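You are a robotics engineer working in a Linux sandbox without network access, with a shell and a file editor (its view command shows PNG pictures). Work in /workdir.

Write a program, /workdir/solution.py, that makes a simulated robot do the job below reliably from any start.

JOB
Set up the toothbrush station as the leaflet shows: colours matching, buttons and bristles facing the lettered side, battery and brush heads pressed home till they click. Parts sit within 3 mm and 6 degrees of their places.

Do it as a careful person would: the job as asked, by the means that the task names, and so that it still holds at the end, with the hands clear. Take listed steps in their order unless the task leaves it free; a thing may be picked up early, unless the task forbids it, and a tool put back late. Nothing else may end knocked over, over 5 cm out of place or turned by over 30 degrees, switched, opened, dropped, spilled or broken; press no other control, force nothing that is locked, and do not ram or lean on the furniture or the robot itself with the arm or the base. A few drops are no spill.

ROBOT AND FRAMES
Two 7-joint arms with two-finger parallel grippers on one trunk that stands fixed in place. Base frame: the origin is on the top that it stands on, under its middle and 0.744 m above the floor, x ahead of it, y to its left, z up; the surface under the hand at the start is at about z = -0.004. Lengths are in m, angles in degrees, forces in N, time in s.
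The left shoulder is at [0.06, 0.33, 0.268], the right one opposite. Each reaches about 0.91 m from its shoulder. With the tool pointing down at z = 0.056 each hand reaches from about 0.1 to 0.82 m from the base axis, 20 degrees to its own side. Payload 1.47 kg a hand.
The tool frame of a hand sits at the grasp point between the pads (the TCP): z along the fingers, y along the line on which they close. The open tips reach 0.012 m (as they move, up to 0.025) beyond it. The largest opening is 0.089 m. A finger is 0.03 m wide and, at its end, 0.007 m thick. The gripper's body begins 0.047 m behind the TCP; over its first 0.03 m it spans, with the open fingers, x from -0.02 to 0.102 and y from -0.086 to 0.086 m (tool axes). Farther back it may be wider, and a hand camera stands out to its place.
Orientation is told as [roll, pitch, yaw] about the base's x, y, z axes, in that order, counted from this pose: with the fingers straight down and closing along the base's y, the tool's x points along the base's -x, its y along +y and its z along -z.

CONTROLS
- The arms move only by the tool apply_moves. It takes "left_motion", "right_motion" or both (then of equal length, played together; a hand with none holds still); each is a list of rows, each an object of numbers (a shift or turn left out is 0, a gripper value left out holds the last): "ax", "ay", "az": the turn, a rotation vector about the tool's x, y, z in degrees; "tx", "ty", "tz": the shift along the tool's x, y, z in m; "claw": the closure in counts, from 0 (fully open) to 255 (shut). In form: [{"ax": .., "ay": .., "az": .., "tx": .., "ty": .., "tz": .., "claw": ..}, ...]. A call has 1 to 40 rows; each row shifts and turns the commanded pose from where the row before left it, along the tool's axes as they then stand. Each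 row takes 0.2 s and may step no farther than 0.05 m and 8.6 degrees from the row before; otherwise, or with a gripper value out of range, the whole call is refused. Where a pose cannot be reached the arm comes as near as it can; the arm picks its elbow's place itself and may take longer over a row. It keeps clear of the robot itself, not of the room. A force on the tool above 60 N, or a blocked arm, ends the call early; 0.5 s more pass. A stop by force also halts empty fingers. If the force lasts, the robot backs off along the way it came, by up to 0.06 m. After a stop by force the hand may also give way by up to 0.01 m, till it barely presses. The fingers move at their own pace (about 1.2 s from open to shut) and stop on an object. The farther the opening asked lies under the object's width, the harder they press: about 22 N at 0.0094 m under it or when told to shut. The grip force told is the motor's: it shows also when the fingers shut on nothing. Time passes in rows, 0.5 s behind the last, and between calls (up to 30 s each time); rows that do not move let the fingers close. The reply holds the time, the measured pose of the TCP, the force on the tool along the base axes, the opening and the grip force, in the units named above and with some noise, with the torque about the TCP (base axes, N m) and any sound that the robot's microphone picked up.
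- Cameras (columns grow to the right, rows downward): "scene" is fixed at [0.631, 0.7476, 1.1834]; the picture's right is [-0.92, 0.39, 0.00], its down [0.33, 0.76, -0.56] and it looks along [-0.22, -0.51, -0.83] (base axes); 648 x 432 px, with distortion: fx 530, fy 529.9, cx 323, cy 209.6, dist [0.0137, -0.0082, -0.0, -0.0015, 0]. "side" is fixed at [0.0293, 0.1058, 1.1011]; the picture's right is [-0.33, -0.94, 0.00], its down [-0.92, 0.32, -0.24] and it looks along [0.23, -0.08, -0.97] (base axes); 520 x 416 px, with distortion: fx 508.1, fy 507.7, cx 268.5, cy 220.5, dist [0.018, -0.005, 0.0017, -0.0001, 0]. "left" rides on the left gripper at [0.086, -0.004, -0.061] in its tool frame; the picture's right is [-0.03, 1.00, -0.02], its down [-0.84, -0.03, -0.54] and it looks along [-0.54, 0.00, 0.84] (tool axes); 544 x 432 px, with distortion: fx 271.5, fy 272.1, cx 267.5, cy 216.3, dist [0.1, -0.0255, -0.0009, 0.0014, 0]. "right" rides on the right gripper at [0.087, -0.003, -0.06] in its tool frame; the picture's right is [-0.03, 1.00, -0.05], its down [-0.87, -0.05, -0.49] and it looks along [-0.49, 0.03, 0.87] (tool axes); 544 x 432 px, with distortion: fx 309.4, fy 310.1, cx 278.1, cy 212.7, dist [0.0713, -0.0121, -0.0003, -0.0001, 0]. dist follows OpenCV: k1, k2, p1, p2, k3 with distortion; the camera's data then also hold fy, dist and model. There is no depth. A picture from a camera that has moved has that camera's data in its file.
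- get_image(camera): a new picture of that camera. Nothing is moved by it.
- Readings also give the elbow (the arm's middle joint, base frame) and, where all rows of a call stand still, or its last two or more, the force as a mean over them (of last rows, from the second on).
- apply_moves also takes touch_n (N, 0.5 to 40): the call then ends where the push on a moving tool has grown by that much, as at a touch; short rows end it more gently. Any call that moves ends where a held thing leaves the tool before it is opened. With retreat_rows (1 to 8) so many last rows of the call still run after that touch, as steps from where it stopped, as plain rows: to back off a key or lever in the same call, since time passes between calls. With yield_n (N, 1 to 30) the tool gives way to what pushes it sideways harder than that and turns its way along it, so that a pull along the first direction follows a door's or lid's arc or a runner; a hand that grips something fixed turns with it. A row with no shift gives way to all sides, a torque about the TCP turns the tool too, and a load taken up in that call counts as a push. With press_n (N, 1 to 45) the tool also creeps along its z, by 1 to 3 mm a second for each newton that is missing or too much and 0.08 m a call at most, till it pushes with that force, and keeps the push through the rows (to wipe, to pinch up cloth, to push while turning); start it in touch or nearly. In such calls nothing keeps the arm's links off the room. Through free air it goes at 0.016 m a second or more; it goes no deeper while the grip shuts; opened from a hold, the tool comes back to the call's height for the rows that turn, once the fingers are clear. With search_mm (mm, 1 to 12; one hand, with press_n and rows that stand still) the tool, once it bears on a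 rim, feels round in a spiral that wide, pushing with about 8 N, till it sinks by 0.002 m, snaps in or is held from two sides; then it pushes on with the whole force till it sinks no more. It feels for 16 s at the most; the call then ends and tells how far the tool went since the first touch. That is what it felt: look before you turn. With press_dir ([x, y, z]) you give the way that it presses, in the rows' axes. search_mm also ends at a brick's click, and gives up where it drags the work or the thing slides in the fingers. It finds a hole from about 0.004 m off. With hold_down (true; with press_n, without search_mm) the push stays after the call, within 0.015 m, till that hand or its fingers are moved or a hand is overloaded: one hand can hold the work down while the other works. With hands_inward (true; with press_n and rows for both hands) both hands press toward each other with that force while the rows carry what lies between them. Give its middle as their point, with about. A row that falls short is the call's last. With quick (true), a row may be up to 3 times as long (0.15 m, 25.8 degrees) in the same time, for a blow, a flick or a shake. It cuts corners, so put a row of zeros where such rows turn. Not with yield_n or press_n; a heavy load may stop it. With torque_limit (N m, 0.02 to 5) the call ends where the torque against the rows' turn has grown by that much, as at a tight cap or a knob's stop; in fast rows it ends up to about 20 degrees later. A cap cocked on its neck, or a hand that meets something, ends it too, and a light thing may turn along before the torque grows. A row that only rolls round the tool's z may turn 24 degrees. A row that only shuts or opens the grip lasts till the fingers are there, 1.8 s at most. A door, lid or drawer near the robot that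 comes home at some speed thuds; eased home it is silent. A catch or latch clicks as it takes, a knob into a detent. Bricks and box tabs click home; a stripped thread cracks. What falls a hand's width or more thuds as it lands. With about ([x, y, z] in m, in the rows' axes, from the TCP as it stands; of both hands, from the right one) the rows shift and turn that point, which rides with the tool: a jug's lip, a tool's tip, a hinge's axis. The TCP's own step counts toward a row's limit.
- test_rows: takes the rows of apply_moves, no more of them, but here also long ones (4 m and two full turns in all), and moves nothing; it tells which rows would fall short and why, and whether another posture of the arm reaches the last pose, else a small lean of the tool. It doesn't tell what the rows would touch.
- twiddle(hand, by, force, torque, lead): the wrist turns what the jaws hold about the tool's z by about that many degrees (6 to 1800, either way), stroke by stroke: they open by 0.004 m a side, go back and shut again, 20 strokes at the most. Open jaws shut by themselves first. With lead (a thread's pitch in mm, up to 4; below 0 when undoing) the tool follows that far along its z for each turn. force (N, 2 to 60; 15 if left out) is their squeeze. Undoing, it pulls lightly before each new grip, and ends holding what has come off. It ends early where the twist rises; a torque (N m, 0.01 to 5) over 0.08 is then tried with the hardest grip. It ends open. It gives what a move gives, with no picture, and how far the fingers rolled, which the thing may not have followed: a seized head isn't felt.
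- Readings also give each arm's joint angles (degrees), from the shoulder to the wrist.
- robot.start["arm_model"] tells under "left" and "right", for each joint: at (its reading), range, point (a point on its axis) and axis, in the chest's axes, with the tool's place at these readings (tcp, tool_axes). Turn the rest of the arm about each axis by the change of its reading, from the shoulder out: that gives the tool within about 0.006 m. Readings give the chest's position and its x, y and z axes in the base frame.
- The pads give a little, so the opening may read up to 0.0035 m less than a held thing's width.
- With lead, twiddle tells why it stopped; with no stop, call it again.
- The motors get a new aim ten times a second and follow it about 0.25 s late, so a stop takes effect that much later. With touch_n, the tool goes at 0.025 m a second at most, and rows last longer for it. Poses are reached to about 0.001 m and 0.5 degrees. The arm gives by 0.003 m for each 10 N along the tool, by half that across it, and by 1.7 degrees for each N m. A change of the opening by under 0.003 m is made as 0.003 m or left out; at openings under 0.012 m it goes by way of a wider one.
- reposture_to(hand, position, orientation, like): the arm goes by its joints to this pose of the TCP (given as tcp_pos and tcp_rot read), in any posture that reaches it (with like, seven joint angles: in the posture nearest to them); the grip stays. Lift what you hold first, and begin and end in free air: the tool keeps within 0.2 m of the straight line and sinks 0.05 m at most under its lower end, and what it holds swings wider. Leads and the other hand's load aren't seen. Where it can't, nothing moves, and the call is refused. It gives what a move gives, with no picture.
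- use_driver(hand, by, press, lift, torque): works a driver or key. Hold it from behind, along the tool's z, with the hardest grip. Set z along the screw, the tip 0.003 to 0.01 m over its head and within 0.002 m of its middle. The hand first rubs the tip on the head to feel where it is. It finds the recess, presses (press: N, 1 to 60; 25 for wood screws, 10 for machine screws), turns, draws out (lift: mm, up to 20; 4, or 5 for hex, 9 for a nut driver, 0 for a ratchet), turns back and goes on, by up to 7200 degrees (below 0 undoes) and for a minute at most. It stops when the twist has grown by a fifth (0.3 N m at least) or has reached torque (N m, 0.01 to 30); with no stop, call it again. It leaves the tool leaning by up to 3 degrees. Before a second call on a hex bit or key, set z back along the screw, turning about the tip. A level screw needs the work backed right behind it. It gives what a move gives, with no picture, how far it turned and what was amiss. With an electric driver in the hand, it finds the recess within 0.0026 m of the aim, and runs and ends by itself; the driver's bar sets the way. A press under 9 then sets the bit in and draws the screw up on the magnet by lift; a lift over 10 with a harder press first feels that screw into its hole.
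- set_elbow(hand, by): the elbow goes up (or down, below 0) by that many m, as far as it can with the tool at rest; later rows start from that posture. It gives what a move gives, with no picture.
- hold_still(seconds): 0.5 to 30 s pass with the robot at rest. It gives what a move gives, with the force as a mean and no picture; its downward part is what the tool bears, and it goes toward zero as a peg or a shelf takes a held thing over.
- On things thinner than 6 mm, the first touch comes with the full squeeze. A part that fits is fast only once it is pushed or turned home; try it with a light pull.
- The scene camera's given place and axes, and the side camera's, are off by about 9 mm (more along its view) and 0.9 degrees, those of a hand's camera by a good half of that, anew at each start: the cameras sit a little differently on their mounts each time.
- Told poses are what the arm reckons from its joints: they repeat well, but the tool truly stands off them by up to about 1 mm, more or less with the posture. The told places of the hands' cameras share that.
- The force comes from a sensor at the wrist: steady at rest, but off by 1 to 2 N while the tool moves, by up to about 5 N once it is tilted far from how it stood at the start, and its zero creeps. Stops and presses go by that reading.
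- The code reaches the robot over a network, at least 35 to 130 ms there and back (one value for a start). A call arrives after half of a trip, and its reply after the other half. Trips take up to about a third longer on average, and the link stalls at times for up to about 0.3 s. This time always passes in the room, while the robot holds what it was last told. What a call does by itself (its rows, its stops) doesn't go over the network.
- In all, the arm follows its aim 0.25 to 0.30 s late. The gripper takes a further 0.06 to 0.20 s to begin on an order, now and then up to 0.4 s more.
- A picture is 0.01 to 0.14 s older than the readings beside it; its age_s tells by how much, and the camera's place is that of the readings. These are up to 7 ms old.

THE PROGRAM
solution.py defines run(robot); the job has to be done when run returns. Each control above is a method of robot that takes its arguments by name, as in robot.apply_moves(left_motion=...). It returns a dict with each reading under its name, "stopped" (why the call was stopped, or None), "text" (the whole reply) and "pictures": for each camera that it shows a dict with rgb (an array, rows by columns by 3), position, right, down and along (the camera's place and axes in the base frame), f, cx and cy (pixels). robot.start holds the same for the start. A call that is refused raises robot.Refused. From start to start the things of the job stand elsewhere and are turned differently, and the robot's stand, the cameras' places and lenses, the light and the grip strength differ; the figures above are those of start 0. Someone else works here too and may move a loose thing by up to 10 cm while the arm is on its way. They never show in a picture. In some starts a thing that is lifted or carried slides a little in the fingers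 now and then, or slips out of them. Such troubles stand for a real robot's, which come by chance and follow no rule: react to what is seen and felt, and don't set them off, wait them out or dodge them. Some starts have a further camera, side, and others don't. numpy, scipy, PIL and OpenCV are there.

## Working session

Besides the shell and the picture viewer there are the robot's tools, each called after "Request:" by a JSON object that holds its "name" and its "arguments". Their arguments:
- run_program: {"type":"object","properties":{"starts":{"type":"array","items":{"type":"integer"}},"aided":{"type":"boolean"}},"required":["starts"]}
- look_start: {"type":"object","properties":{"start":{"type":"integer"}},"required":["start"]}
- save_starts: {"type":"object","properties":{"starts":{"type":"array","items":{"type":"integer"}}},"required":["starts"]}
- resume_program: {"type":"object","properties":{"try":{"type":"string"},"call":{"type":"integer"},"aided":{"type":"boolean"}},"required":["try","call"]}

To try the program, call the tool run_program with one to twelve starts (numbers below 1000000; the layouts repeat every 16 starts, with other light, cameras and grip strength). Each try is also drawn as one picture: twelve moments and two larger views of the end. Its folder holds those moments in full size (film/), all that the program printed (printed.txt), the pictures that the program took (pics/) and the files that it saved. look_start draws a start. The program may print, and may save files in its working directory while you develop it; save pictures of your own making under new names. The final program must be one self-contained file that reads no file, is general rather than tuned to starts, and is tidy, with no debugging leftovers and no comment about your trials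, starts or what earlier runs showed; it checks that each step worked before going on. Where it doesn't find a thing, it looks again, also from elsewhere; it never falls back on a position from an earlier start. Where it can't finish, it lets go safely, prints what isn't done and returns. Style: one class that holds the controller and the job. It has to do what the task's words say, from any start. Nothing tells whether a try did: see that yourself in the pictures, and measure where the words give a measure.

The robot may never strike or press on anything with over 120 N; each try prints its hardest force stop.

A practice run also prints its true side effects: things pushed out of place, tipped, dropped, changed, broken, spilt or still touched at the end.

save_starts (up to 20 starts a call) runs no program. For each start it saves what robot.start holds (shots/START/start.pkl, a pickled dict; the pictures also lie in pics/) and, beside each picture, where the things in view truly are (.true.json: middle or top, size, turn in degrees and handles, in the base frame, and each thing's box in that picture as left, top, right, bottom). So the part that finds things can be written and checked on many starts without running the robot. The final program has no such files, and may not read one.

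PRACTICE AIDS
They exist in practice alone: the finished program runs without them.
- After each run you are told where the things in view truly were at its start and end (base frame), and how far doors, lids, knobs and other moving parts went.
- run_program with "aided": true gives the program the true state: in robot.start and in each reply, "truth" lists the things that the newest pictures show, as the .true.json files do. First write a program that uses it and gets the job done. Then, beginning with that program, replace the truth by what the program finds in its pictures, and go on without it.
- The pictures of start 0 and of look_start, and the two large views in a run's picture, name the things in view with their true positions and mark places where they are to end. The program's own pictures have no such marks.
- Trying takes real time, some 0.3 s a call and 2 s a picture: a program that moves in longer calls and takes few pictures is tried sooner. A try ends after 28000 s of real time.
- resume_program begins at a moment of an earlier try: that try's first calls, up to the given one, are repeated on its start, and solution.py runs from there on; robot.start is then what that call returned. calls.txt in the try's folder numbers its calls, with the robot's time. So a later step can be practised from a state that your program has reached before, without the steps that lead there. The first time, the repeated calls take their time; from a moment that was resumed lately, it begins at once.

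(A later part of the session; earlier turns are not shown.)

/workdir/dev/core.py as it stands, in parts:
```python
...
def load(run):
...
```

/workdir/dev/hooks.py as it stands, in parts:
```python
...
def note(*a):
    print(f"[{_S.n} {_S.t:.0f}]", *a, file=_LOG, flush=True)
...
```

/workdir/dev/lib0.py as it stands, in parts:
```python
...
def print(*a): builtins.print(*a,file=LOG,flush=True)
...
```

Request:
{"name": "run_program", "arguments": {"starts": [118,119,120,121,122,123,124,125]}}

```text
start 118: the program ran to its end; ended at 1521 s after 968 calls; force stops 0; side effects: none; picture: runs/043_start118/film.png
truly, at the start (base frame, m): station base middle [0.26, 0.05, 0.015], turned -80.0 degrees; blue toothbrush handle middle [0.307, 0.431, 0.07], turned -81.0 degrees; blue brush collar middle [0.164, 0.415, -0.003], turned 137.0 degrees; pink toothbrush handle middle [0.196, 0.231, 0.07], turned -56.0 degrees; pink brush collar middle [0.369, 0.114, -0.003], turned -65.0 degrees; green toothbrush handle middle [0.264, 0.274, 0.07], turned -73.0 degrees; green brush collar middle [0.361, 0.068, -0.003], turned 179.0 degrees; floss box middle [0.379, -0.391, 0.015], turned -1.0 degrees; sand timer middle [0.301, -0.369, 0.031], turned -94.0 degrees; rinse cup middle [0.449, 0.014, 0.029], turned 102.0 degrees; brush head middle [0.316, -0.171, 0.042], turned -72.0 degrees; brush head middle [0.317, -0.212, 0.042], turned -83.0 degrees; brush head middle [0.323, -0.257, 0.042], turned -78.0 degrees; battery pack middle [0.11, 0.055, 0.004], turned 136.0 degrees; lid middle [0.621, -0.303, 0.26], turned -125.0 degrees; laundry detergent middle [0.621, -0.303, 0.135], turned -125.0 degrees
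truly, at the end (base frame, m): station base middle [0.261, 0.051, 0.015], turned -80.0 degrees; blue toothbrush handle middle [0.22, 0.149, 0.091], turned -80.0 degrees; blue brush collar middle [0.22, 0.15, 0.146], turned 85.0 degrees; pink toothbrush handle middle [0.23, 0.093, 0.091], turned -80.0 degrees; pink brush collar middle [0.23, 0.094, 0.146], turned -84.0 degrees; green toothbrush handle middle [0.239, 0.038, 0.091], turned -80.0 degrees; green brush collar middle [0.239, 0.037, 0.146], turned 160.0 degrees; floss box middle [0.309, 0.017, 0.036], turned 100.0 degrees; sand timer middle [0.32, -0.049, 0.052], turned -85.0 degrees; rinse cup middle [0.256, -0.036, 0.05], turned 112.0 degrees; brush head middle [0.228, 0.093, 0.188], turned -80.0 degrees; brush head middle [0.218, 0.149, 0.188], turned -79.0 degrees; brush head middle [0.237, 0.038, 0.188], turned -80.0 degrees; battery pack middle [0.288, 0.133, 0.031], turned -80.0 degrees; parts bin middle [0.306, 0.588, 0.052], turned -84.0 degrees; parts bin middle [0.38, -0.503, 0.052], turned -87.0 degrees
Setback: the battery is no longer where it was

start 119: the program ran to its end; ended at 1347 s after 879 calls; force stops 0; side effects: none; picture: runs/043_start119/film.png
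truly, at the start (base frame, m): station base middle [0.279, -0.084, 0.019], turned 177.0 degrees; blue toothbrush handle middle [0.307, 0.197, 0.075], turned -102.0 degrees; blue brush collar middle [0.529, 0.019, 0.001], turned 110.0 degrees; pink toothbrush handle middle [0.276, 0.152, 0.075], turned -99.0 degrees; pink brush collar middle [0.309, 0.087, 0.001], turned 122.0 degrees; green toothbrush handle middle [0.362, 0.168, 0.075], turned -107.0 degrees; green brush collar middle [0.361, 0.337, 0.001], turned 80.0 degrees; floss box middle [0.304, -0.513, 0.019], turned -136.0 degrees; sand timer middle [0.495, -0.054, 0.035], turned -69.0 degrees; rinse cup middle [0.493, -0.345, 0.033], turned 38.0 degrees; brush head middle [0.352, -0.323, 0.046], turned -114.0 degrees; brush head middle [0.322, -0.363, 0.046], turned -87.0 degrees; brush head middle [0.325, -0.405, 0.046], turned -88.0 degrees; battery pack middle [0.165, -0.454, 0.007], turned 133.0 degrees; leaflet middle [0.665, -0.149, 0.131], turned -95.0 degrees; lid middle [0.723, 0.23, 0.104], turned -104.0 degrees
truly, at the end (base frame, m): station base middle [0.278, -0.085, 0.019], turned 176.0 degrees; blue toothbrush handle middle [0.385, -0.068, 0.096], turned 177.0 degrees; blue brush collar middle [0.385, -0.068, 0.151], turned 92.0 degrees; pink toothbrush handle middle [0.327, -0.064, 0.096], turned 176.0 degrees; pink brush collar middle [0.327, -0.064, 0.151], turned 115.0 degrees; green toothbrush handle middle [0.27, -0.06, 0.096], turned 175.0 degrees; green brush collar middle [0.27, -0.06, 0.151], turned 47.0 degrees; floss box middle [0.233, -0.124, 0.04], turned 176.0 degrees; sand timer middle [0.166, -0.117, 0.056], turned -104.0 degrees; rinse cup middle [0.194, -0.058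, 0.054], turned 110.0 degrees; brush head middle [0.385, -0.066, 0.194], turned 176.0 degrees; brush head middle [0.27, -0.058, 0.194], turned 177.0 degrees; brush head middle [0.328, -0.062, 0.194], turned 176.0 degrees; battery pack middle [0.352, -0.132, 0.034], turned -4.0 degrees; parts bin middle [0.34, -0.651, 0.061], turned -93.0 degrees; parts bin middle [0.454, 0.458, 0.061], turned -94.0 degrees

start 120: the program ran to its end; ended at 1896 s after 1189 calls; force stops 0; side effects: none; picture: runs/043_start120/film.png
truly, at the start (base frame, m): station base middle [0.195, 0.073, 0.022], turned 85.0 degrees; blue toothbrush handle middle [0.541, 0.309, 0.078], turned -93.0 degrees; blue brush collar middle [0.443, 0.306, 0.003], turned -16.0 degrees; pink toothbrush handle middle [0.355, 0.089, 0.078], turned -59.0 degrees; pink brush collar middle [0.455, 0.08, 0.003], turned 63.0 degrees; green toothbrush handle middle [0.508, 0.229, 0.078], turned -86.0 degrees; green brush collar middle [0.41, 0.311, 0.003], turned -53.0 degrees; floss box middle [0.368, -0.037, 0.022], turned 80.0 degrees; sand timer middle [0.19, -0.361, 0.038], turned 107.0 degrees; rinse cup middle [0.451, -0.322, 0.036], turned -141.0 degrees; brush head middle [0.334, -0.234, 0.049], turned -96.0 degrees; brush head middle [0.333, -0.283, 0.049], turned -104.0 degrees; brush head middle [0.341, -0.318, 0.049], turned -80.0 degrees; battery pack middle [0.393, -0.371, 0.01], turned -45.0 degrees; lid middle [0.676, -0.394, 0.266], turned -134.0 degrees; leaflet middle [0.682, -0.037, 0.136], turned -96.0 degrees
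truly, at the end (base frame, m): station base middle [0.196, 0.073, 0.022], turned 85.0 degrees; blue toothbrush handle middle [0.211, -0.036, 0.1], turned 85.0 degrees; blue brush collar middle [0.211, -0.037, 0.156], turned -81.0 degrees; pink toothbrush handle middle [0.215, 0.022, 0.1], turned 87.0 degrees; pink brush collar middle [0.215, 0.022, 0.156], turned 33.0 degrees; green toothbrush handle middle [0.221, 0.081, 0.1], turned 85.0 degrees; green brush collar middle [0.221, 0.081, 0.156], turned -106.0 degrees; floss box middle [0.157, 0.12, 0.043], turned 85.0 degrees; sand timer middle [0.165, 0.188, 0.06], turned 88.0 degrees; rinse cup middle [0.225, 0.159, 0.057], turned -76.0 degrees; brush head middle [0.223, 0.08, 0.2], turned 85.0 degrees; brush head middle [0.217, 0.022, 0.2], turned 85.0 degrees; brush head middle [0.213, -0.037, 0.2], turned 86.0 degrees; battery pack middle [0.146, -0.001, 0.037], turned 85.0 degrees; parts bin middle [0.353, -0.498, 0.061], turned -113.0 degrees; parts bin middle [0.455, 0.557, 0.061], turned -91.0 degrees
Setback: the blue handle slipped out of the fingers
Setback: the pink collar slipped out of the fingers

start 121: the program ran to its end; ended at 1326 s after 860 calls; force stops 0; side effects: none; picture: runs/043_start121/film.png
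truly, at the start (base frame, m): station base middle [0.299, -0.064, 0.013], turned -1.0 degrees; blue toothbrush handle middle [0.373, 0.253, 0.067], turned -55.0 degrees; blue brush collar middle [0.487, 0.028, -0.005], turned 136.0 degrees; pink toothbrush handle middle [0.331, 0.181, 0.067], turned -115.0 degrees; pink brush collar middle [0.359, 0.354, -0.005], turned 28.0 degrees; green toothbrush handle middle [0.241, 0.209, 0.067], turned -116.0 degrees; green brush collar middle [0.312, 0.394, -0.005], turned 148.0 degrees; floss box middle [0.508, -0.315, 0.013], turned -60.0 degrees; sand timer middle [0.33, 0.115, 0.028], turned 95.0 degrees; rinse cup middle [0.385, -0.297, 0.026], turned -17.0 degrees; brush head middle [0.303, -0.243, 0.039], turned -107.0 degrees; brush head middle [0.295, -0.29, 0.039], turned -85.0 degrees; brush head middle [0.29, -0.347, 0.039], turned -91.0 degrees; battery pack middle [0.347, -0.453, 0.001], turned 122.0 degrees; lid middle [0.61, -0.439, 0.258], turned -70.0 degrees; leaflet middle [0.632, -0.084, 0.12], turned -95.0 degrees
truly, at the end (base frame, m): station base middle [0.299, -0.064, 0.013], turned -1.0 degrees; blue toothbrush handle middle [0.196, -0.086, 0.087], turned 0.0 degrees; blue brush collar middle [0.196, -0.085, 0.141], turned 106.0 degrees; pink toothbrush handle middle [0.252, -0.087, 0.087], turned 1.0 degrees; pink brush collar middle [0.251, -0.087, 0.141], turned -47.0 degrees; green toothbrush handle middle [0.307, -0.087, 0.087], turned 1.0 degrees; green brush collar middle [0.308, -0.086, 0.141], turned 147.0 degrees; floss box middle [0.341, -0.023, 0.033], turned -1.0 degrees; sand timer middle [0.405, -0.027, 0.049], turned 94.0 degrees; rinse cup middle [0.382, -0.086, 0.047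], turned 12.0 degrees; brush head middle [0.308, -0.088, 0.182], turned 0.0 degrees; brush head middle [0.196, -0.088, 0.182], turned 0.0 degrees; brush head middle [0.252, -0.089, 0.182], turned 0.0 degrees; battery pack middle [0.225, -0.022, 0.027], turned 179.0 degrees; parts bin middle [0.306, -0.587, 0.058], turned -97.0 degrees; lid middle [0.61, -0.439, 0.258], turned -70.0 degrees

start 122: the program ran to its end; ended at 1474 s after 906 calls; force stops 0; side effects: none; picture: runs/043_start122/film.png
truly, at the start (base frame, m): station base middle [0.329, 0.063, 0.02], turned -90.0 degrees; blue toothbrush handle middle [0.452, 0.402, 0.078], turned -126.0 degrees; blue brush collar middle [0.228, 0.288, 0.001], turned 71.0 degrees; pink toothbrush handle middle [0.275, 0.257, 0.078], turned -75.0 degrees; pink brush collar middle [0.125, 0.461, 0.001], turned -6.0 degrees; green toothbrush handle middle [0.359, 0.339, 0.078], turned -119.0 degrees; green brush collar middle [0.469, 0.084, 0.001], turned -63.0 degrees; floss box middle [0.151, -0.092, 0.02], turned 143.0 degrees; sand timer middle [0.477, -0.254, 0.037], turned 34.0 degrees; rinse cup middle [0.537, -0.268, 0.035], turned 108.0 degrees; brush head middle [0.358, -0.174, 0.048], turned -81.0 degrees; brush head middle [0.344, -0.207, 0.048], turned -105.0 degrees; brush head middle [0.352, -0.251, 0.048], turned -76.0 degrees; battery pack middle [0.152, 0.004, 0.008], turned -33.0 degrees; leaflet middle [0.61, 0.067, 0.129], turned -90.0 degrees; lid middle [0.665, -0.318, 0.264], turned -46.0 degrees
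truly, at the end (base frame, m): station base middle [0.329, 0.062, 0.02], turned -90.0 degrees; blue toothbrush handle middle [0.305, 0.172, 0.1], turned -89.0 degrees; blue brush collar middle [0.305, 0.172, 0.158], turned 57.0 degrees; pink toothbrush handle middle [0.305, 0.112, 0.1], turned -89.0 degrees; pink brush collar middle [0.305, 0.112, 0.158], turned -88.0 degrees; green toothbrush handle middle [0.305, 0.052, 0.1], turned -89.0 degrees; green brush collar middle [0.305, 0.052, 0.158], turned -81.0 degrees; floss box middle [0.374, 0.018, 0.042], turned 90.0 degrees; sand timer middle [0.371, -0.053, 0.059], turned 64.0 degrees; rinse cup middle [0.308, -0.028, 0.057], turned 93.0 degrees; brush head middle [0.303, 0.172, 0.203], turned -89.0 degrees; brush head middle [0.303, 0.052, 0.203], turned -90.0 degrees; brush head middle [0.303, 0.112, 0.203], turned -89.0 degrees; battery pack middle [0.373, 0.142, 0.036], turned 90.0 degrees; parts bin middle [0.386, -0.485, 0.059], turned -83.0 degrees; parts bin middle [0.396, 0.578, 0.059], turned -100.0 degrees

start 123: the program ran to its end; ended at 1382 s after 905 calls; force stops 0; side effects: none; picture: runs/043_start123/film.png
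truly, at the start (base frame, m): station base middle [0.319, -0.094, 0.021], turned -162.0 degrees; blue toothbrush handle middle [0.447, 0.147, 0.076], turned -92.0 degrees; blue brush collar middle [0.276, 0.104, 0.003], turned 77.0 degrees; pink toothbrush handle middle [0.443, 0.197, 0.076], turned -95.0 degrees; pink brush collar middle [0.161, 0.037, 0.003], turned 92.0 degrees; green toothbrush handle middle [0.393, 0.196, 0.076], turned -56.0 degrees; green brush collar middle [0.311, 0.236, 0.003], turned 14.0 degrees; floss box middle [0.2, -0.277, 0.021], turned -82.0 degrees; sand timer middle [0.107, -0.258, 0.037], turned 71.0 degrees; rinse cup middle [0.425, -0.451, 0.035], turned -68.0 degrees; brush head middle [0.344, -0.319, 0.048], turned -107.0 degrees; brush head middle [0.324, -0.341, 0.048], turned -95.0 degrees; brush head middle [0.347, -0.417, 0.048], turned -100.0 degrees; battery pack middle [0.261, -0.48, 0.01], turned 64.0 degrees; lid middle [0.639, -0.43, 0.266], turned -125.0 degrees; laundry detergent middle [0.639, -0.43, 0.141], turned -125.0 degrees
truly, at the end (base frame, m): station base middle [0.32, -0.094, 0.021], turned -162.0 degrees; blue toothbrush handle middle [0.411, -0.04, 0.097], turned -166.0 degrees; blue brush collar middle [0.411, -0.04, 0.152], turned 79.0 degrees; pink toothbrush handle middle [0.358, -0.057, 0.097], turned -163.0 degrees; pink brush collar middle [0.358, -0.057, 0.152], turned 109.0 degrees; green toothbrush handle middle [0.304, -0.075, 0.097], turned -162.0 degrees; green brush collar middle [0.304, -0.074, 0.152], turned -28.0 degrees; floss box middle [0.292, -0.146, 0.042], turned -162.0 degrees; sand timer middle [0.228, -0.164, 0.058], turned 148.0 degrees; rinse cup middle [0.233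, -0.099, 0.056], turned 10.0 degrees; brush head middle [0.303, -0.073, 0.194], turned -162.0 degrees; brush head middle [0.357, -0.055, 0.194], turned -162.0 degrees; brush head middle [0.411, -0.038, 0.194], turned -164.0 degrees; battery pack middle [0.404, -0.11, 0.037], turned 18.0 degrees; parts bin middle [0.334, 0.465, 0.057], turned -93.0 degrees; parts bin middle [0.391, -0.644, 0.057], turned -90.0 degrees

start 124: the program ran to its end; ended at 2011 s after 1299 calls; force stops 0; side effects: none; picture: runs/043_start124/film.png
truly, at the start (base frame, m): station base middle [0.198, -0.037, 0.022], turned 73.0 degrees; blue toothbrush handle middle [0.272, 0.167, 0.08], turned -82.0 degrees; blue brush collar middle [0.427, 0.175, 0.003], turned 92.0 degrees; pink toothbrush handle middle [0.349, 0.083, 0.08], turned -88.0 degrees; pink brush collar middle [0.355, 0.221, 0.003], turned 83.0 degrees; green toothbrush handle middle [0.277, 0.247, 0.08], turned -110.0 degrees; green brush collar middle [0.114, 0.172, 0.003], turned -53.0 degrees; floss box middle [0.49, -0.131, 0.022], turned 163.0 degrees; sand timer middle [0.31, -0.119, 0.039], turned 40.0 degrees; rinse cup middle [0.475, -0.364, 0.036], turned 149.0 degrees; brush head middle [0.356, -0.325, 0.049], turned -85.0 degrees; brush head middle [0.358, -0.355, 0.049], turned -78.0 degrees; brush head middle [0.347, -0.407, 0.049], turned -79.0 degrees; battery pack middle [0.453, -0.081, 0.01], turned 32.0 degrees; lid middle [0.694, -0.406, 0.265], turned -107.0 degrees; leaflet middle [0.647, -0.073, 0.135], turned -85.0 degrees
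truly, at the end (base frame, m): station base middle [0.197, -0.037, 0.022], turned 73.0 degrees; blue toothbrush handle middle [0.188, -0.149, 0.102], turned 71.0 degrees; blue brush collar middle [0.188, -0.15, 0.159], turned 43.0 degrees; pink toothbrush handle middle [0.207, -0.093, 0.102], turned 74.0 degrees; pink brush collar middle [0.207, -0.093, 0.159], turned 159.0 degrees; green toothbrush handle middle [0.224, -0.035, 0.102], turned 72.0 degrees; green brush collar middle [0.224, -0.035, 0.159], turned -19.0 degrees; floss box middle [0.169, 0.018, 0.044], turned 73.0 degrees; sand timer middle [0.191, 0.085, 0.061], turned 67.0 degrees; rinse cup middle [0.246, 0.043, 0.058], turned 75.0 degrees; brush head middle [0.226, -0.036, 0.204], turned 72.0 degrees; brush head middle [0.209, -0.093, 0.204], turned 74.0 degrees; brush head middle [0.19, -0.15, 0.204], turned 72.0 degrees; battery pack middle [0.132, -0.101, 0.038], turned 73.0 degrees; parts bin middle [0.363, 0.459, 0.058], turned -89.0 degrees; parts bin middle [0.408, -0.652, 0.058], turned -89.0 degrees
Setback: the battery slipped out of the fingers
Setback: the cup slipped out of the fingers
Setback: the pink collar slipped out of the fingers

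start 125: the program ran to its end; ended at 1450 s after 891 calls; force stops 0; side effects: none; picture: runs/043_start125/film.png
truly, at the start (base frame, m): station base middle [0.194, -0.02, 0.013], turned -84.0 degrees; blue toothbrush handle middle [0.35, 0.297, 0.067], turned -55.0 degrees; blue brush collar middle [0.352, 0.193, -0.005], turned -65.0 degrees; pink toothbrush handle middle [0.363, 0.416, 0.067], turned -66.0 degrees; pink brush collar middle [0.262, 0.489, -0.005], turned 136.0 degrees; green toothbrush handle middle [0.362, 0.114, 0.067], turned -62.0 degrees; green brush collar middle [0.477, 0.049, -0.005], turned -178.0 degrees; floss box middle [0.237, -0.313, 0.013], turned -169.0 degrees; sand timer middle [0.209, -0.273, 0.028], turned -29.0 degrees; rinse cup middle [0.095, -0.217, 0.026], turned 101.0 degrees; brush head middle [0.376, -0.198, 0.039], turned -102.0 degrees; brush head middle [0.381, -0.254, 0.039], turned -68.0 degrees; brush head middle [0.394, -0.3, 0.039], turned -95.0 degrees; battery pack middle [0.468, -0.235, 0.001], turned -130.0 degrees; lid middle [0.684, -0.256, 0.258], turned -100.0 degrees; laundry detergent middle [0.684, -0.256, 0.133], turned -100.0 degrees
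truly, at the end (base frame, m): station base middle [0.194, -0.019, 0.013], turned -84.0 degrees; blue toothbrush handle middle [0.161, 0.08, 0.088], turned -83.0 degrees; blue brush collar middle [0.161, 0.08, 0.142], turned -103.0 degrees; pink toothbrush handle middle [0.166, 0.025, 0.088], turned -84.0 degrees; pink brush collar middle [0.167, 0.025, 0.142], turned 98.0 degrees; green toothbrush handle middle [0.173, -0.03, 0.088], turned -83.0 degrees; green brush collar middle [0.173, -0.031, 0.142], turned 142.0 degrees; floss box middle [0.24, -0.057, 0.033], turned 96.0 degrees; sand timer middle [0.245, -0.121, 0.049], turned -23.0 degrees; rinse cup middle [0.183, -0.105, 0.047], turned 122.0 degrees; brush head middle [0.171, -0.031, 0.184], turned -84.0 degrees; brush head middle [0.164, 0.024, 0.184], turned -87.0 degrees; brush head middle [0.159, 0.08, 0.183], turned -87.0 degrees; battery pack middle [0.228, 0.06, 0.028], turned -84.0 degrees; parts bin middle [0.351, 0.613, 0.058], turned -84.0 degrees; parts bin middle [0.429, -0.459, 0.058], turned -101.0 degrees
Setback: the battery is no longer where it was
```

```bash
cd /workdir && cmp solution.py /tmp/final_f.py && head -30 solution.py && grep -n "^class \|^import\|^from" solution.py; grep -n -i "trial\b.*#\|#.*start [0-9]\|#.*\brun\b\|debug\|todo\|pickle\|imwrite\|print(" solution.py | head
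```

```text
"""Sets up the toothbrush station in the leaflet's order.

Everything is located by fitting the outlines of simple solids to the pictures of the hand
cameras, whose mounts are first calibrated on the station base. Poses are 4 x 4 matrices in the
robot's base frame, in metres. A thing's own frame has its origin in the middle of its foot,
z up and its front (lettering, button, bristles) toward -y.
"""
import itertools
import re
from types import SimpleNamespace as Record

import cv2
import numpy as np
from scipy import ndimage
from scipy.spatial import cKDTree
from scipy.spatial.transform import Rotation

MM = 0.001
UP = np.array([0.0, 0.0, 1.0])
SIDES = {"left": 1, "right": -1}
UNSEEN = "unseen"  # the colour of a solid that hides others but whose own outline is not used


# ---------------------------------------------------------------- poses

def shift(x=0.0, y=0.0, z=0.0):
    pose = np.eye(4)
    pose[:3, 3] = x, y, z
    return pose

8:import itertools
9:import re
10:from types import SimpleNamespace as Record
12:import cv2
13:import numpy as np
14:from scipy import ndimage
15:from scipy.spatial import cKDTree
16:from scipy.spatial.transform import Rotation
1053:class StationSetup:
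646:def footprint(points, margin):
807:            outside = gaps(footprint(apply(pose, skin(BASE, 5 * MM)), 0.004))
1463:                  & ~footprint(taken, 0.45 * np.ptp(thing.skin[:, :2], axis=0).min()))
1464:        station = gaps(footprint(self.cloud(self.base), 0.004))
1503:        robot = footprint(self.trunk[self.trunk[:, 2] < 0.02], 0.05)
1504:        kit = footprint(np.vstack([self.cloud(thing) for thing in self.others()]), 0.012)
1534:                    found = self.search(other, views, footprint(self.cloud(other), 0.15))
1536:                found = self.search(other, views, footprint(self.cloud(thing), 0.15), other.merit)
1547:            found = self.search(thing, views, footprint(before, 0.15 + farther / 2))
1577:        thing.pose = self.search(thing, views, ~footprint(np.reshape(thing.missed[-1:], (-1, 3)), 0.03))
```

Request:
{"name": "run_program", "arguments": {"starts": [126,127,128,129,130,131,132,133]}}

```text
start 126: the program ran to its end; ended at 1418 s after 875 calls; force stops 0; side effects: none; picture: runs/044_start126/film.png
truly, at the start (base frame, m): station base middle [0.202, -0.122, 0.016], turned 2.0 degrees; blue toothbrush handle middle [0.189, 0.09, 0.071], turned -97.0 degrees; blue brush collar middle [0.303, 0.364, -0.002], turned 110.0 degrees; pink toothbrush handle middle [0.296, 0.17, 0.071], turned -52.0 degrees; pink brush collar middle [0.417, 0.315, -0.002], turned -7.0 degrees; green toothbrush handle middle [0.424, 0.231, 0.071], turned -99.0 degrees; green brush collar middle [0.431, 0.12, -0.002], turned 91.0 degrees; floss box middle [0.188, -0.423, 0.016], turned 43.0 degrees; sand timer middle [0.486, -0.159, 0.032], turned 149.0 degrees; rinse cup middle [0.4, 0.023, 0.03], turned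 -107.0 degrees; brush head middle [0.334, -0.305, 0.043], turned -100.0 degrees; brush head middle [0.32, -0.33, 0.043], turned -104.0 degrees; brush head middle [0.316, -0.431, 0.043], turned -102.0 degrees; battery pack middle [0.374, -0.287, 0.004], turned -82.0 degrees; leaflet middle [0.648, -0.083, 0.137], turned -88.0 degrees; lid middle [0.624, 0.263, 0.108], turned -39.0 degrees
truly, at the end (base frame, m): station base middle [0.202, -0.122, 0.016], turned 2.0 degrees; blue toothbrush handle middle [0.098, -0.15, 0.092], turned 5.0 degrees; blue brush collar middle [0.098, -0.151, 0.147], turned -157.0 degrees; pink toothbrush handle middle [0.155, -0.147, 0.092], turned 3.0 degrees; pink brush collar middle [0.156, -0.147, 0.147], turned -34.0 degrees; green toothbrush handle middle [0.213, -0.145, 0.092], turned 3.0 degrees; green brush collar middle [0.213, -0.145, 0.147], turned 48.0 degrees; floss box middle [0.243, -0.078, 0.037], turned -177.0 degrees; sand timer middle [0.31, -0.078, 0.053], turned 168.0 degrees; rinse cup middle [0.289, -0.139, 0.051], turned -120.0 degrees; brush head middle [0.099, -0.152, 0.19], turned 4.0 degrees; brush head middle [0.213, -0.147, 0.19], turned 2.0 degrees; brush head middle [0.155, -0.149, 0.19], turned -1.0 degrees; battery pack middle [0.124, -0.083, 0.031], turned 3.0 degrees; parts bin middle [0.332, -0.584, 0.052], turned -118.0 degrees; parts bin middle [0.377, 0.485, 0.052], turned -90.0 degrees
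Setback: the hand met something on its way

start 127: the program ran to its end; ended at 1470 s after 918 calls; force stops 0; side effects: none; picture: runs/044_start127/film.png
truly, at the start (base frame, m): station base middle [0.319, 0.101, 0.014], turned -90.0 degrees; blue toothbrush handle middle [0.453, 0.4, 0.068], turned -52.0 degrees; blue brush collar middle [0.334, 0.352, -0.003], turned -97.0 degrees; pink toothbrush handle middle [0.486, 0.209, 0.068], turned -113.0 degrees; pink brush collar middle [0.405, 0.373, -0.003], turned -119.0 degrees; green toothbrush handle middle [0.267, 0.275, 0.068], turned -110.0 degrees; green brush collar middle [0.212, 0.196, -0.003], turned -77.0 degrees; floss box middle [0.208, 0.043, 0.014], turned -160.0 degrees; sand timer middle [0.432, -0.252, 0.03], turned -30.0 degrees; rinse cup middle [0.269, -0.245, 0.028], turned -91.0 degrees; brush head middle [0.339, -0.16, 0.041], turned -100.0 degrees; brush head middle [0.329, -0.254, 0.041], turned -81.0 degrees; brush head middle [0.344, -0.297, 0.041], turned -91.0 degrees; battery pack middle [0.452, 0.059, 0.003], turned 116.0 degrees; lid middle [0.684, -0.327, 0.26], turned -83.0 degrees; laundry detergent middle [0.684, -0.327, 0.135], turned -83.0 degrees
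truly, at the end (base frame, m): station base middle [0.319, 0.101, 0.014], turned -90.0 degrees; blue toothbrush handle middle [0.297, 0.202, 0.089], turned -89.0 degrees; blue brush collar middle [0.297, 0.202, 0.142], turned -126.0 degrees; pink toothbrush handle middle [0.296, 0.147, 0.089], turned -89.0 degrees; pink brush collar middle [0.297, 0.147, 0.142], turned -164.0 degrees; green toothbrush handle middle [0.297, 0.092, 0.089], turned -90.0 degrees; green brush collar middle [0.297, 0.092, 0.142], turned -91.0 degrees; floss box middle [0.36, 0.059, 0.035], turned -90.0 degrees; sand timer middle [0.358, -0.005, 0.05], turned -1.0 degrees; rinse cup middle [0.299, 0.018, 0.048], turned -61.0 degrees; brush head middle [0.295, 0.147, 0.183], turned -90.0 degrees; brush head middle [0.295, 0.092, 0.183], turned -90.0 degrees; brush head middle [0.295, 0.202, 0.183], turned -90.0 degrees; battery pack middle [0.36, 0.175, 0.029], turned 90.0 degrees; parts bin middle [0.385, -0.512, 0.057], turned -92.0 degrees; parts bin middle [0.422, 0.576, 0.057], turned -92.0 degrees

start 128: the program ran to its end; ended at 1283 s after 892 calls; force stops 0; side effects: none; picture: runs/044_start128/film.png
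truly, at the start (base frame, m): station base middle [0.304, 0.105, 0.018], turned 156.0 degrees; blue toothbrush handle middle [0.428, 0.335, 0.073], turned -89.0 degrees; blue brush collar middle [0.356, 0.303, 0.0], turned -144.0 degrees; pink toothbrush handle middle [0.3, 0.343, 0.073], turned -93.0 degrees; pink brush collar middle [0.397, 0.239, 0.0], turned -41.0 degrees; green toothbrush handle middle [0.364, 0.388, 0.073], turned -118.0 degrees; green brush collar middle [0.491, 0.422, 0.0], turned 120.0 degrees; floss box middle [0.554, -0.267, 0.018], turned 42.0 degrees; sand timer middle [0.5, 0.016, 0.034], turned -173.0 degrees; rinse cup middle [0.108, -0.197, 0.032], turned -134.0 degrees; brush head middle [0.357, -0.095, 0.044], turned -109.0 degrees; brush head middle [0.361, -0.162, 0.044], turned -73.0 degrees; brush head middle [0.346, -0.21, 0.044], turned -86.0 degrees; battery pack middle [0.351, -0.316, 0.007], turned 148.0 degrees; lid middle [0.73, -0.21, 0.263], turned -102.0 degrees; lid middle [0.695, 0.427, 0.103], turned -46.0 degrees
truly, at the end (base frame, m): station base middle [0.304, 0.105, 0.018], turned 156.0 degrees; blue toothbrush handle middle [0.408, 0.085, 0.093], turned 156.0 degrees; blue brush collar middle [0.408, 0.085, 0.148], turned -169.0 degrees; pink toothbrush handle middle [0.356, 0.107, 0.093], turned 157.0 degrees; pink brush collar middle [0.356, 0.107, 0.148], turned -66.0 degrees; green toothbrush handle middle [0.305, 0.13, 0.093], turned 156.0 degrees; green brush collar middle [0.305, 0.13, 0.148], turned 66.0 degrees; floss box middle [0.249, 0.085, 0.039], turned 156.0 degrees; sand timer middle [0.19, 0.113, 0.055], turned -135.0 degrees; rinse cup middle [0.235, 0.158, 0.052], turned -173.0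 degrees; brush head middle [0.409, 0.087, 0.19], turned 157.0 degrees; brush head middle [0.357, 0.109, 0.19], turned 155.0 degrees; brush head middle [0.306, 0.132, 0.19], turned 157.0 degrees; battery pack middle [0.356, 0.037, 0.033], turned -24.0 degrees; parts bin middle [0.411, -0.451, 0.064], turned -90.0 degrees; parts bin middle [0.402, 0.637, 0.064], turned -67.0 degrees
Setback: the blue collar is no longer where it was

start 129: the program ran to its end; ended at 1354 s after 885 calls; force stops 0; side effects: none; picture: runs/044_start129/film.png
truly, at the start (base frame, m): station base middle [0.22, 0.002, 0.019], turned -130.0 degrees; blue toothbrush handle middle [0.264, 0.232, 0.074], turned -93.0 degrees; blue brush collar middle [0.36, 0.269, 0.001], turned -157.0 degrees; pink toothbrush handle middle [0.391, 0.248, 0.074], turned -61.0 degrees; pink brush collar middle [0.287, 0.19, 0.001], turned 153.0 degrees; green toothbrush handle middle [0.427, 0.399, 0.074], turned -85.0 degrees; green brush collar middle [0.312, 0.286, 0.001], turned 109.0 degrees; floss box middle [0.397, -0.183, 0.019], turned -71.0 degrees; sand timer middle [0.444, -0.17, 0.035], turned -118.0 degrees; rinse cup middle [0.155, -0.212, 0.033], turned 168.0 degrees; brush head middle [0.332, -0.211, 0.045], turned -79.0 degrees; brush head middle [0.343, -0.271, 0.045], turned -72.0 degrees; brush head middle [0.358, -0.299, 0.045], turned -76.0 degrees; battery pack middle [0.454, -0.365, 0.008], turned -140.0 degrees; lid middle [0.666, -0.27, 0.264], turned -71.0 degrees; leaflet middle [0.563, 0.043, 0.125], turned -82.0 degrees
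truly, at the end (base frame, m): station base middle [0.22, 0.001, 0.019], turned -130.0 degrees; blue toothbrush handle middle [0.269, 0.095, 0.094], turned -129.0 degrees; blue brush collar middle [0.269, 0.096, 0.148], turned 165.0 degrees; pink toothbrush handle middle [0.232, 0.052, 0.094], turned -129.0 degrees; pink brush collar middle [0.232, 0.052, 0.148], turned 130.0 degrees; green toothbrush handle middle [0.196, 0.009, 0.094], turned -131.0 degrees; green brush collar middle [0.196, 0.009, 0.148], turned 52.0 degrees; floss box middle [0.224, -0.058, 0.039], turned -130.0 degrees; sand timer middle [0.181, -0.106, 0.055], turned -82.0 degrees; rinse cup middle [0.15, -0.05, 0.053], turned -171.0 degrees; brush head middle [0.195, 0.01, 0.191], turned -130.0 degrees; brush head middle [0.267, 0.097, 0.191], turned -130.0 degrees; brush head middle [0.231, 0.053, 0.191], turned -131.0 degrees; battery pack middle [0.3, 0.032, 0.034], turned -130.0 degrees; parts bin middle [0.348, 0.552, 0.062], turned -68.0 degrees; parts bin middle [0.418, -0.522, 0.062], turned -87.0 degrees

start 130: the program ran to its end; ended at 1427 s after 930 calls; force stops 0; side effects: none; picture: runs/044_start130/film.png
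truly, at the start (base frame, m): station base middle [0.281, 0.067, 0.015], turned -52.0 degrees; blue toothbrush handle middle [0.338, 0.384, 0.069], turned -83.0 degrees; blue brush collar middle [0.449, 0.45, -0.003], turned -43.0 degrees; pink toothbrush handle middle [0.292, 0.293, 0.069], turned -83.0 degrees; pink brush collar middle [0.409, 0.375, -0.003], turned 112.0 degrees; green toothbrush handle middle [0.455, 0.268, 0.069], turned -82.0 degrees; green brush collar middle [0.356, 0.329, -0.003], turned 61.0 degrees; floss box middle [0.209, -0.287, 0.015], turned -173.0 degrees; sand timer middle [0.412, -0.129, 0.031], turned -60.0 degrees; rinse cup middle [0.169, -0.167, 0.029], turned 49.0 degrees; brush head middle [0.362, -0.157, 0.041], turned -92.0 degrees; brush head middle [0.357, -0.185, 0.041], turned -103.0 degrees; brush head middle [0.357, -0.226, 0.041], turned -80.0 degrees; battery pack middle [0.482, -0.317, 0.004], turned -41.0 degrees; leaflet middle [0.636, 0.073, 0.122], turned -92.0 degrees; lid middle [0.727, -0.29, 0.26], turned -105.0 degrees
truly, at the end (base frame, m): station base middle [0.282, 0.069, 0.015], turned -52.0 degrees; blue toothbrush handle middle [0.201, 0.134, 0.089], turned -51.0 degrees; blue brush collar middle [0.201, 0.134, 0.143], turned -111.0 degrees; pink toothbrush handle middle [0.235, 0.09, 0.089], turned -53.0 degrees; pink brush collar middle [0.236, 0.09, 0.143], turned 43.0 degrees; green toothbrush handle middle [0.269, 0.047, 0.089], turned -52.0 degrees; green brush collar middle [0.269, 0.047, 0.143], turned 6.0 degrees; floss box middle [0.34, 0.061, 0.035], turned 128.0 degrees; sand timer middle [0.379, 0.009, 0.051], turned -38.0 degrees; rinse cup middle [0.318, -0.009, 0.049],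 turned 43.0 degrees; brush head middle [0.268, 0.045, 0.184], turned -51.0 degrees; brush head middle [0.234, 0.089, 0.185], turned -52.0 degrees; brush head middle [0.2, 0.133, 0.184], turned -53.0 degrees; battery pack middle [0.269, 0.152, 0.03], turned -52.0 degrees; parts bin middle [0.389, 0.587, 0.06], turned -84.0 degrees; parts bin middle [0.425, -0.436, 0.06], turned -117.0 degrees

start 131: the program ran to its end; ended at 1407 s after 857 calls; force stops 0; side effects: none; picture: runs/044_start131/film.png
truly, at the start (base frame, m): station base middle [0.329, 0.119, 0.018], turned -171.0 degrees; blue toothbrush handle middle [0.22, 0.324, 0.074], turned -36.0 degrees; blue brush collar middle [0.078, 0.188, 0.0], turned -51.0 degrees; pink toothbrush handle middle [0.356, 0.281, 0.074], turned -36.0 degrees; pink brush collar middle [0.09, 0.238, 0.0], turned -9.0 degrees; green toothbrush handle middle [0.267, 0.388, 0.074], turned -120.0 degrees; green brush collar middle [0.298, 0.256, 0.0], turned 178.0 degrees; floss box middle [0.438, -0.094, 0.018], turned -14.0 degrees; sand timer middle [0.111, 0.08, 0.035], turned -34.0 degrees; rinse cup middle [0.515, -0.148, 0.032], turned -153.0 degrees; brush head middle [0.336, -0.121, 0.045], turned -87.0 degrees; brush head middle [0.33, -0.158, 0.045], turned -91.0 degrees; brush head middle [0.336, -0.191, 0.045], turned -87.0 degrees; battery pack middle [0.231, -0.325, 0.007], turned 167.0 degrees; lid middle [0.615, 0.498, 0.108], turned -128.0 degrees; laundry pod tub middle [0.615, 0.498, 0.053], turned -128.0 degrees
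truly, at the end (base frame, m): station base middle [0.329, 0.119, 0.018], turned -171.0 degrees; blue toothbrush handle middle [0.429, 0.159, 0.095], turned -170.0 degrees; blue brush collar middle [0.429, 0.159, 0.15], turned -11.0 degrees; pink toothbrush handle middle [0.373, 0.15, 0.095], turned -169.0 degrees; pink brush collar middle [0.372, 0.149, 0.15], turned 30.0 degrees; green toothbrush handle middle [0.316, 0.14, 0.095], turned -170.0 degrees; green brush collar middle [0.316, 0.141, 0.15], turned 162.0 degrees; floss box middle [0.294, 0.07, 0.039], turned 10.0 degrees; sand timer middle [0.227, 0.061, 0.056], turned -40.0 degrees; rinse cup middle [0.242, 0.126, 0.053], turned -114.0 degrees; brush head middle [0.429, 0.161, 0.193], turned -171.0 degrees; brush head middle [0.316, 0.142, 0.193], turned -169.0 degrees; brush head middle [0.372, 0.152, 0.193], turned -169.0 degrees; battery pack middle [0.412, 0.09, 0.034], turned 9.0 degrees; parts bin middle [0.414, -0.422, 0.055], turned -87.0 degrees; lid middle [0.615, 0.498, 0.108], turned -128.0 degrees

start 132: the program ran to its end; ended at 1348 s after 888 calls; force stops 0; side effects: none; picture: runs/044_start132/film.png
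truly, at the start (base frame, m): station base middle [0.242, -0.015, 0.014], turned 165.0 degrees; blue toothbrush handle middle [0.321, 0.237, 0.069], turned -113.0 degrees; blue brush collar middle [0.36, 0.197, -0.004], turned 48.0 degrees; pink toothbrush handle middle [0.431, 0.269, 0.069], turned -84.0 degrees; pink brush collar middle [0.319, 0.163, -0.004], turned 110.0 degrees; green toothbrush handle middle [0.231, 0.163, 0.069], turned -106.0 degrees; green brush collar middle [0.172, 0.205, -0.004], turned -154.0 degrees; floss box middle [0.133, -0.217, 0.014], turned -124.0 degrees; sand timer middle [0.48, -0.152, 0.03], turned 152.0 degrees; rinse cup middle [0.475, 0.09, 0.028], turned 177.0 degrees; brush head middle [0.375, -0.22, 0.041], turned -95.0 degrees; brush head middle [0.369, -0.298, 0.041], turned -90.0 degrees; brush head middle [0.385, -0.335, 0.041], turned -86.0 degrees; battery pack middle [0.511, -0.281, 0.003], turned -49.0 degrees; lid middle [0.705, -0.323, 0.259], turned -77.0 degrees; lid middle [0.699, 0.373, 0.103], turned -62.0 degrees
truly, at the end (base frame, m): station base middle [0.242, -0.015, 0.014], turned 165.0 degrees; blue toothbrush handle middle [0.35, -0.02, 0.09], turned 165.0 degrees; blue brush collar middle [0.349, -0.02, 0.145], turned 18.0 degrees; pink toothbrush handle middle [0.294, -0.005, 0.09], turned 166.0 degrees; pink brush collar middle [0.294, -0.005, 0.145], turned 80.0 degrees; green toothbrush handle middle [0.239, 0.01, 0.09], turned 163.0 degrees; green brush collar middle [0.239, 0.011, 0.145], turned -137.0 degrees; floss box middle [0.19, -0.044, 0.035], turned 165.0 degrees; sand timer middle [0.126, -0.024, 0.051], turned -147.0 degrees; rinse cup middle [0.165, 0.027, 0.049],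 turned 131.0 degrees; brush head middle [0.295, -0.003, 0.188], turned 165.0 degrees; brush head middle [0.239, 0.012, 0.188], turned 165.0 degrees; brush head middle [0.35, -0.018, 0.188], turned 165.0 degrees; battery pack middle [0.305, -0.075, 0.029], turned -15.0 degrees; parts bin middle [0.373, 0.504, 0.058], turned -42.0 degrees; parts bin middle [0.419, -0.535, 0.058], turned -72.0 degrees
Setback: the battery slipped out of the fingers

start 133: the program ran to its end; ended at 1267 s after 888 calls; force stops 0; side effects: none; picture: runs/044_start133/film.png
truly, at the start (base frame, m): station base middle [0.212, -0.05, 0.018], turned -86.0 degrees; blue toothbrush handle middle [0.307, 0.247, 0.075], turned -72.0 degrees; blue brush collar middle [0.434, 0.034, 0.0], turned -152.0 degrees; pink toothbrush handle middle [0.348, 0.143, 0.075], turned -69.0 degrees; pink brush collar middle [0.483, -0.015, 0.0], turned 10.0 degrees; green toothbrush handle middle [0.425, 0.195, 0.075], turned -67.0 degrees; green brush collar middle [0.363, 0.181, 0.0], turned 13.0 degrees; floss box middle [0.127, -0.407, 0.018], turned 125.0 degrees; sand timer middle [0.462, -0.457, 0.035], turned -8.0 degrees; rinse cup middle [0.434, -0.365, 0.032], turned 110.0 degrees; brush head middle [0.356, -0.279, 0.045], turned -88.0 degrees; brush head middle [0.35, -0.336, 0.045], turned -79.0 degrees; brush head middle [0.345, -0.39, 0.045], turned -75.0 degrees; battery pack middle [0.214, -0.352, 0.006], turned 167.0 degrees; lid middle [0.669, -0.406, 0.262], turned -112.0 degrees; laundry detergent middle [0.669, -0.406, 0.137], turned -112.0 degrees
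truly, at the end (base frame, m): station base middle [0.212, -0.05, 0.018], turned -86.0 degrees; blue toothbrush handle middle [0.179, 0.056, 0.097], turned -85.0 degrees; blue brush collar middle [0.179, 0.056, 0.153], turned -176.0 degrees; pink toothbrush handle middle [0.183, -0.003, 0.097], turned -89.0 degrees; pink brush collar middle [0.183, -0.003, 0.153], turned -16.0 degrees; green toothbrush handle middle [0.188, -0.062, 0.097], turned -89.0 degrees; green brush collar middle [0.188, -0.062, 0.153], turned -35.0 degrees; floss box middle [0.258, -0.091, 0.04], turned -86.0 degrees; sand timer middle [0.26, -0.159, 0.056], turned 11.0 degrees; rinse cup middle [0.197, -0.14, 0.054], turned 174.0 degrees; brush head middle [0.177, 0.055, 0.197], turned -83.0 degrees; brush head middle [0.181, -0.003, 0.197], turned -85.0 degrees; brush head middle [0.186, -0.062, 0.197], turned -86.0 degrees; battery pack middle [0.249, 0.031, 0.034], turned -86.0 degrees; parts bin middle [0.353, 0.492, 0.057], turned -86.0 degrees; parts bin middle [0.394, -0.613, 0.057], turned -78.0 degrees
```

```bash
cd /workdir && cmp solution.py /tmp/final_f.py && cmp solution.py runs/044_start126/solution.py && python - <<'E'
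import json,glob
seen=set()
for f in glob.glob('shots/*/**/*.true.json',recursive=True):
    n=int(f.split('/')[1])
    if n%16!=14: continue
    d=json.load(open(f))
    L=d if isinstance(d,list) else [x for v in d.values() if isinstance(v,list) for x in v]
    for t in L:
        if 'bin' in str(t): 
            s=str({k:v for k,v in t.items() if k not in('box',)})[:170]
            if s not in seen: seen.add(s);print(n,s)
E
for r in runs/0*_start{14,30,46,62,78,94,110}; do [ -f $r/log.txt ] && grep -h "truth parts bin \[0.3.*, -0.5" $r/log.txt | sed -n '1p;$p' | sed "s|^|$r |"; done 2>/dev/null | head -20
```

```text
runs/013_start14 [7 13]    truth parts bin [0.347, -0.58, 0.052] -122.0 0
runs/013_start14 [7 13]    truth parts bin [0.347, -0.58, 0.052] -122.0 0
runs/015_start14 [7 13]    truth parts bin [0.347, -0.58, 0.052] -122.0 0
runs/015_start14 [949 1426]    truth parts bin [0.347, -0.582, 0.052] -121.0 0
runs/019_start30 [7 13]    truth parts bin [0.347, -0.58, 0.052] -122.0 0
runs/019_start30 [7 13]    truth parts bin [0.347, -0.58, 0.052] -122.0 0
runs/022_start30 [7 13]    truth parts bin [0.347, -0.58, 0.052] -122.0 0
runs/022_start30 [7 13]    truth parts bin [0.347, -0.58, 0.052] -122.0 0
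runs/025_start62 [7 14]    truth parts bin [0.347, -0.58, 0.052] -122.0 0
runs/025_start62 [917 1579]    truth parts bin [0.348, -0.583, 0.052] -122.0 0
runs/035_start94 [7 14]    truth parts bin [0.347, -0.58, 0.052] -122.0 0
runs/035_start94 [7 14]    truth parts bin [0.347, -0.58, 0.052] -122.0 0
runs/039_start110 [7 13]    truth parts bin [0.347, -0.58, 0.052] -122.0 0
runs/039_start110 [7 13]    truth parts bin [0.347, -0.58, 0.052] -122.0 0
runs/041_start110 [7 13]    truth parts bin [0.347, -0.58, 0.052] -122.0 0
runs/041_start110 [7 13]    truth parts bin [0.347, -0.58, 0.052] -122.0 0
```

View /workdir/runs/044_start126/film.png

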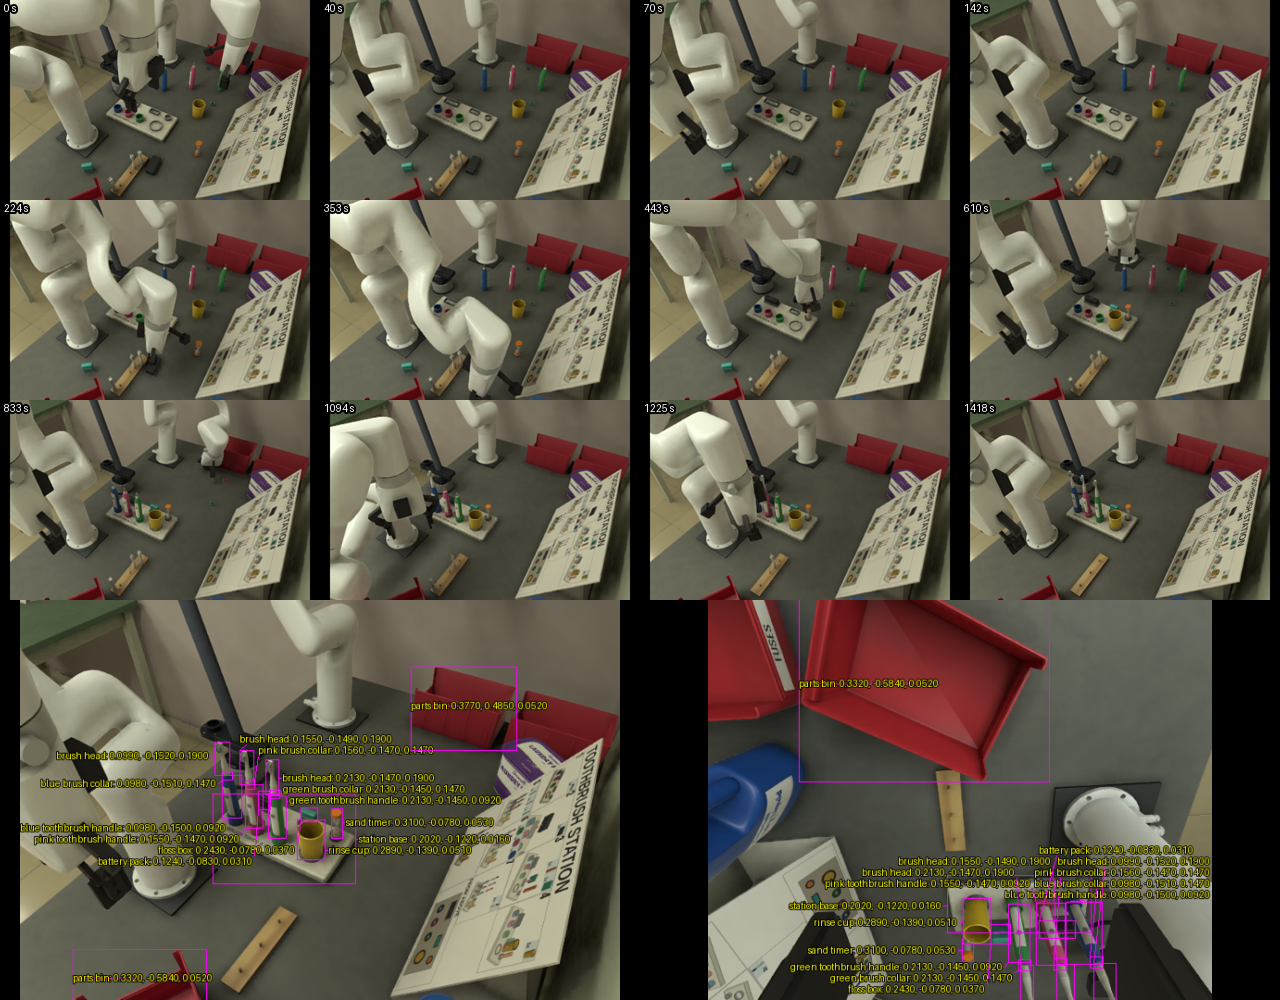

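```bash
cd /workdir && cmp solution.py runs/044_start133/solution.py && cmp solution.py runs/043_start118/solution.py && echo "same as tested" && grep -c "note(\|keep_\|truth\|open(\|RAMP" solution.py; grep -H . runs/04[34]_start*/printed.txt | cut -c1-120 | head -20
```

```text
same as tested
0
runs/043_start118/printed.txt:Setback: the battery is no longer where it was
runs/043_start120/printed.txt:Setback: the blue handle slipped out of the fingers
runs/043_start120/printed.txt:Setback: the pink collar slipped out of the fingers
runs/043_start124/printed.txt:Setback: the battery slipped out of the fingers
runs/043_start124/printed.txt:Setback: the cup slipped out of the fingers
runs/043_start124/printed.txt:Setback: the pink collar slipped out of the fingers
runs/043_start125/printed.txt:Setback: the battery is no longer where it was
runs/044_start126/printed.txt:Setback: the hand met something on its way
runs/044_start128/printed.txt:Setback: the blue collar is no longer where it was
runs/044_start132/printed.txt:Setback: the battery slipped out of the fingers
```

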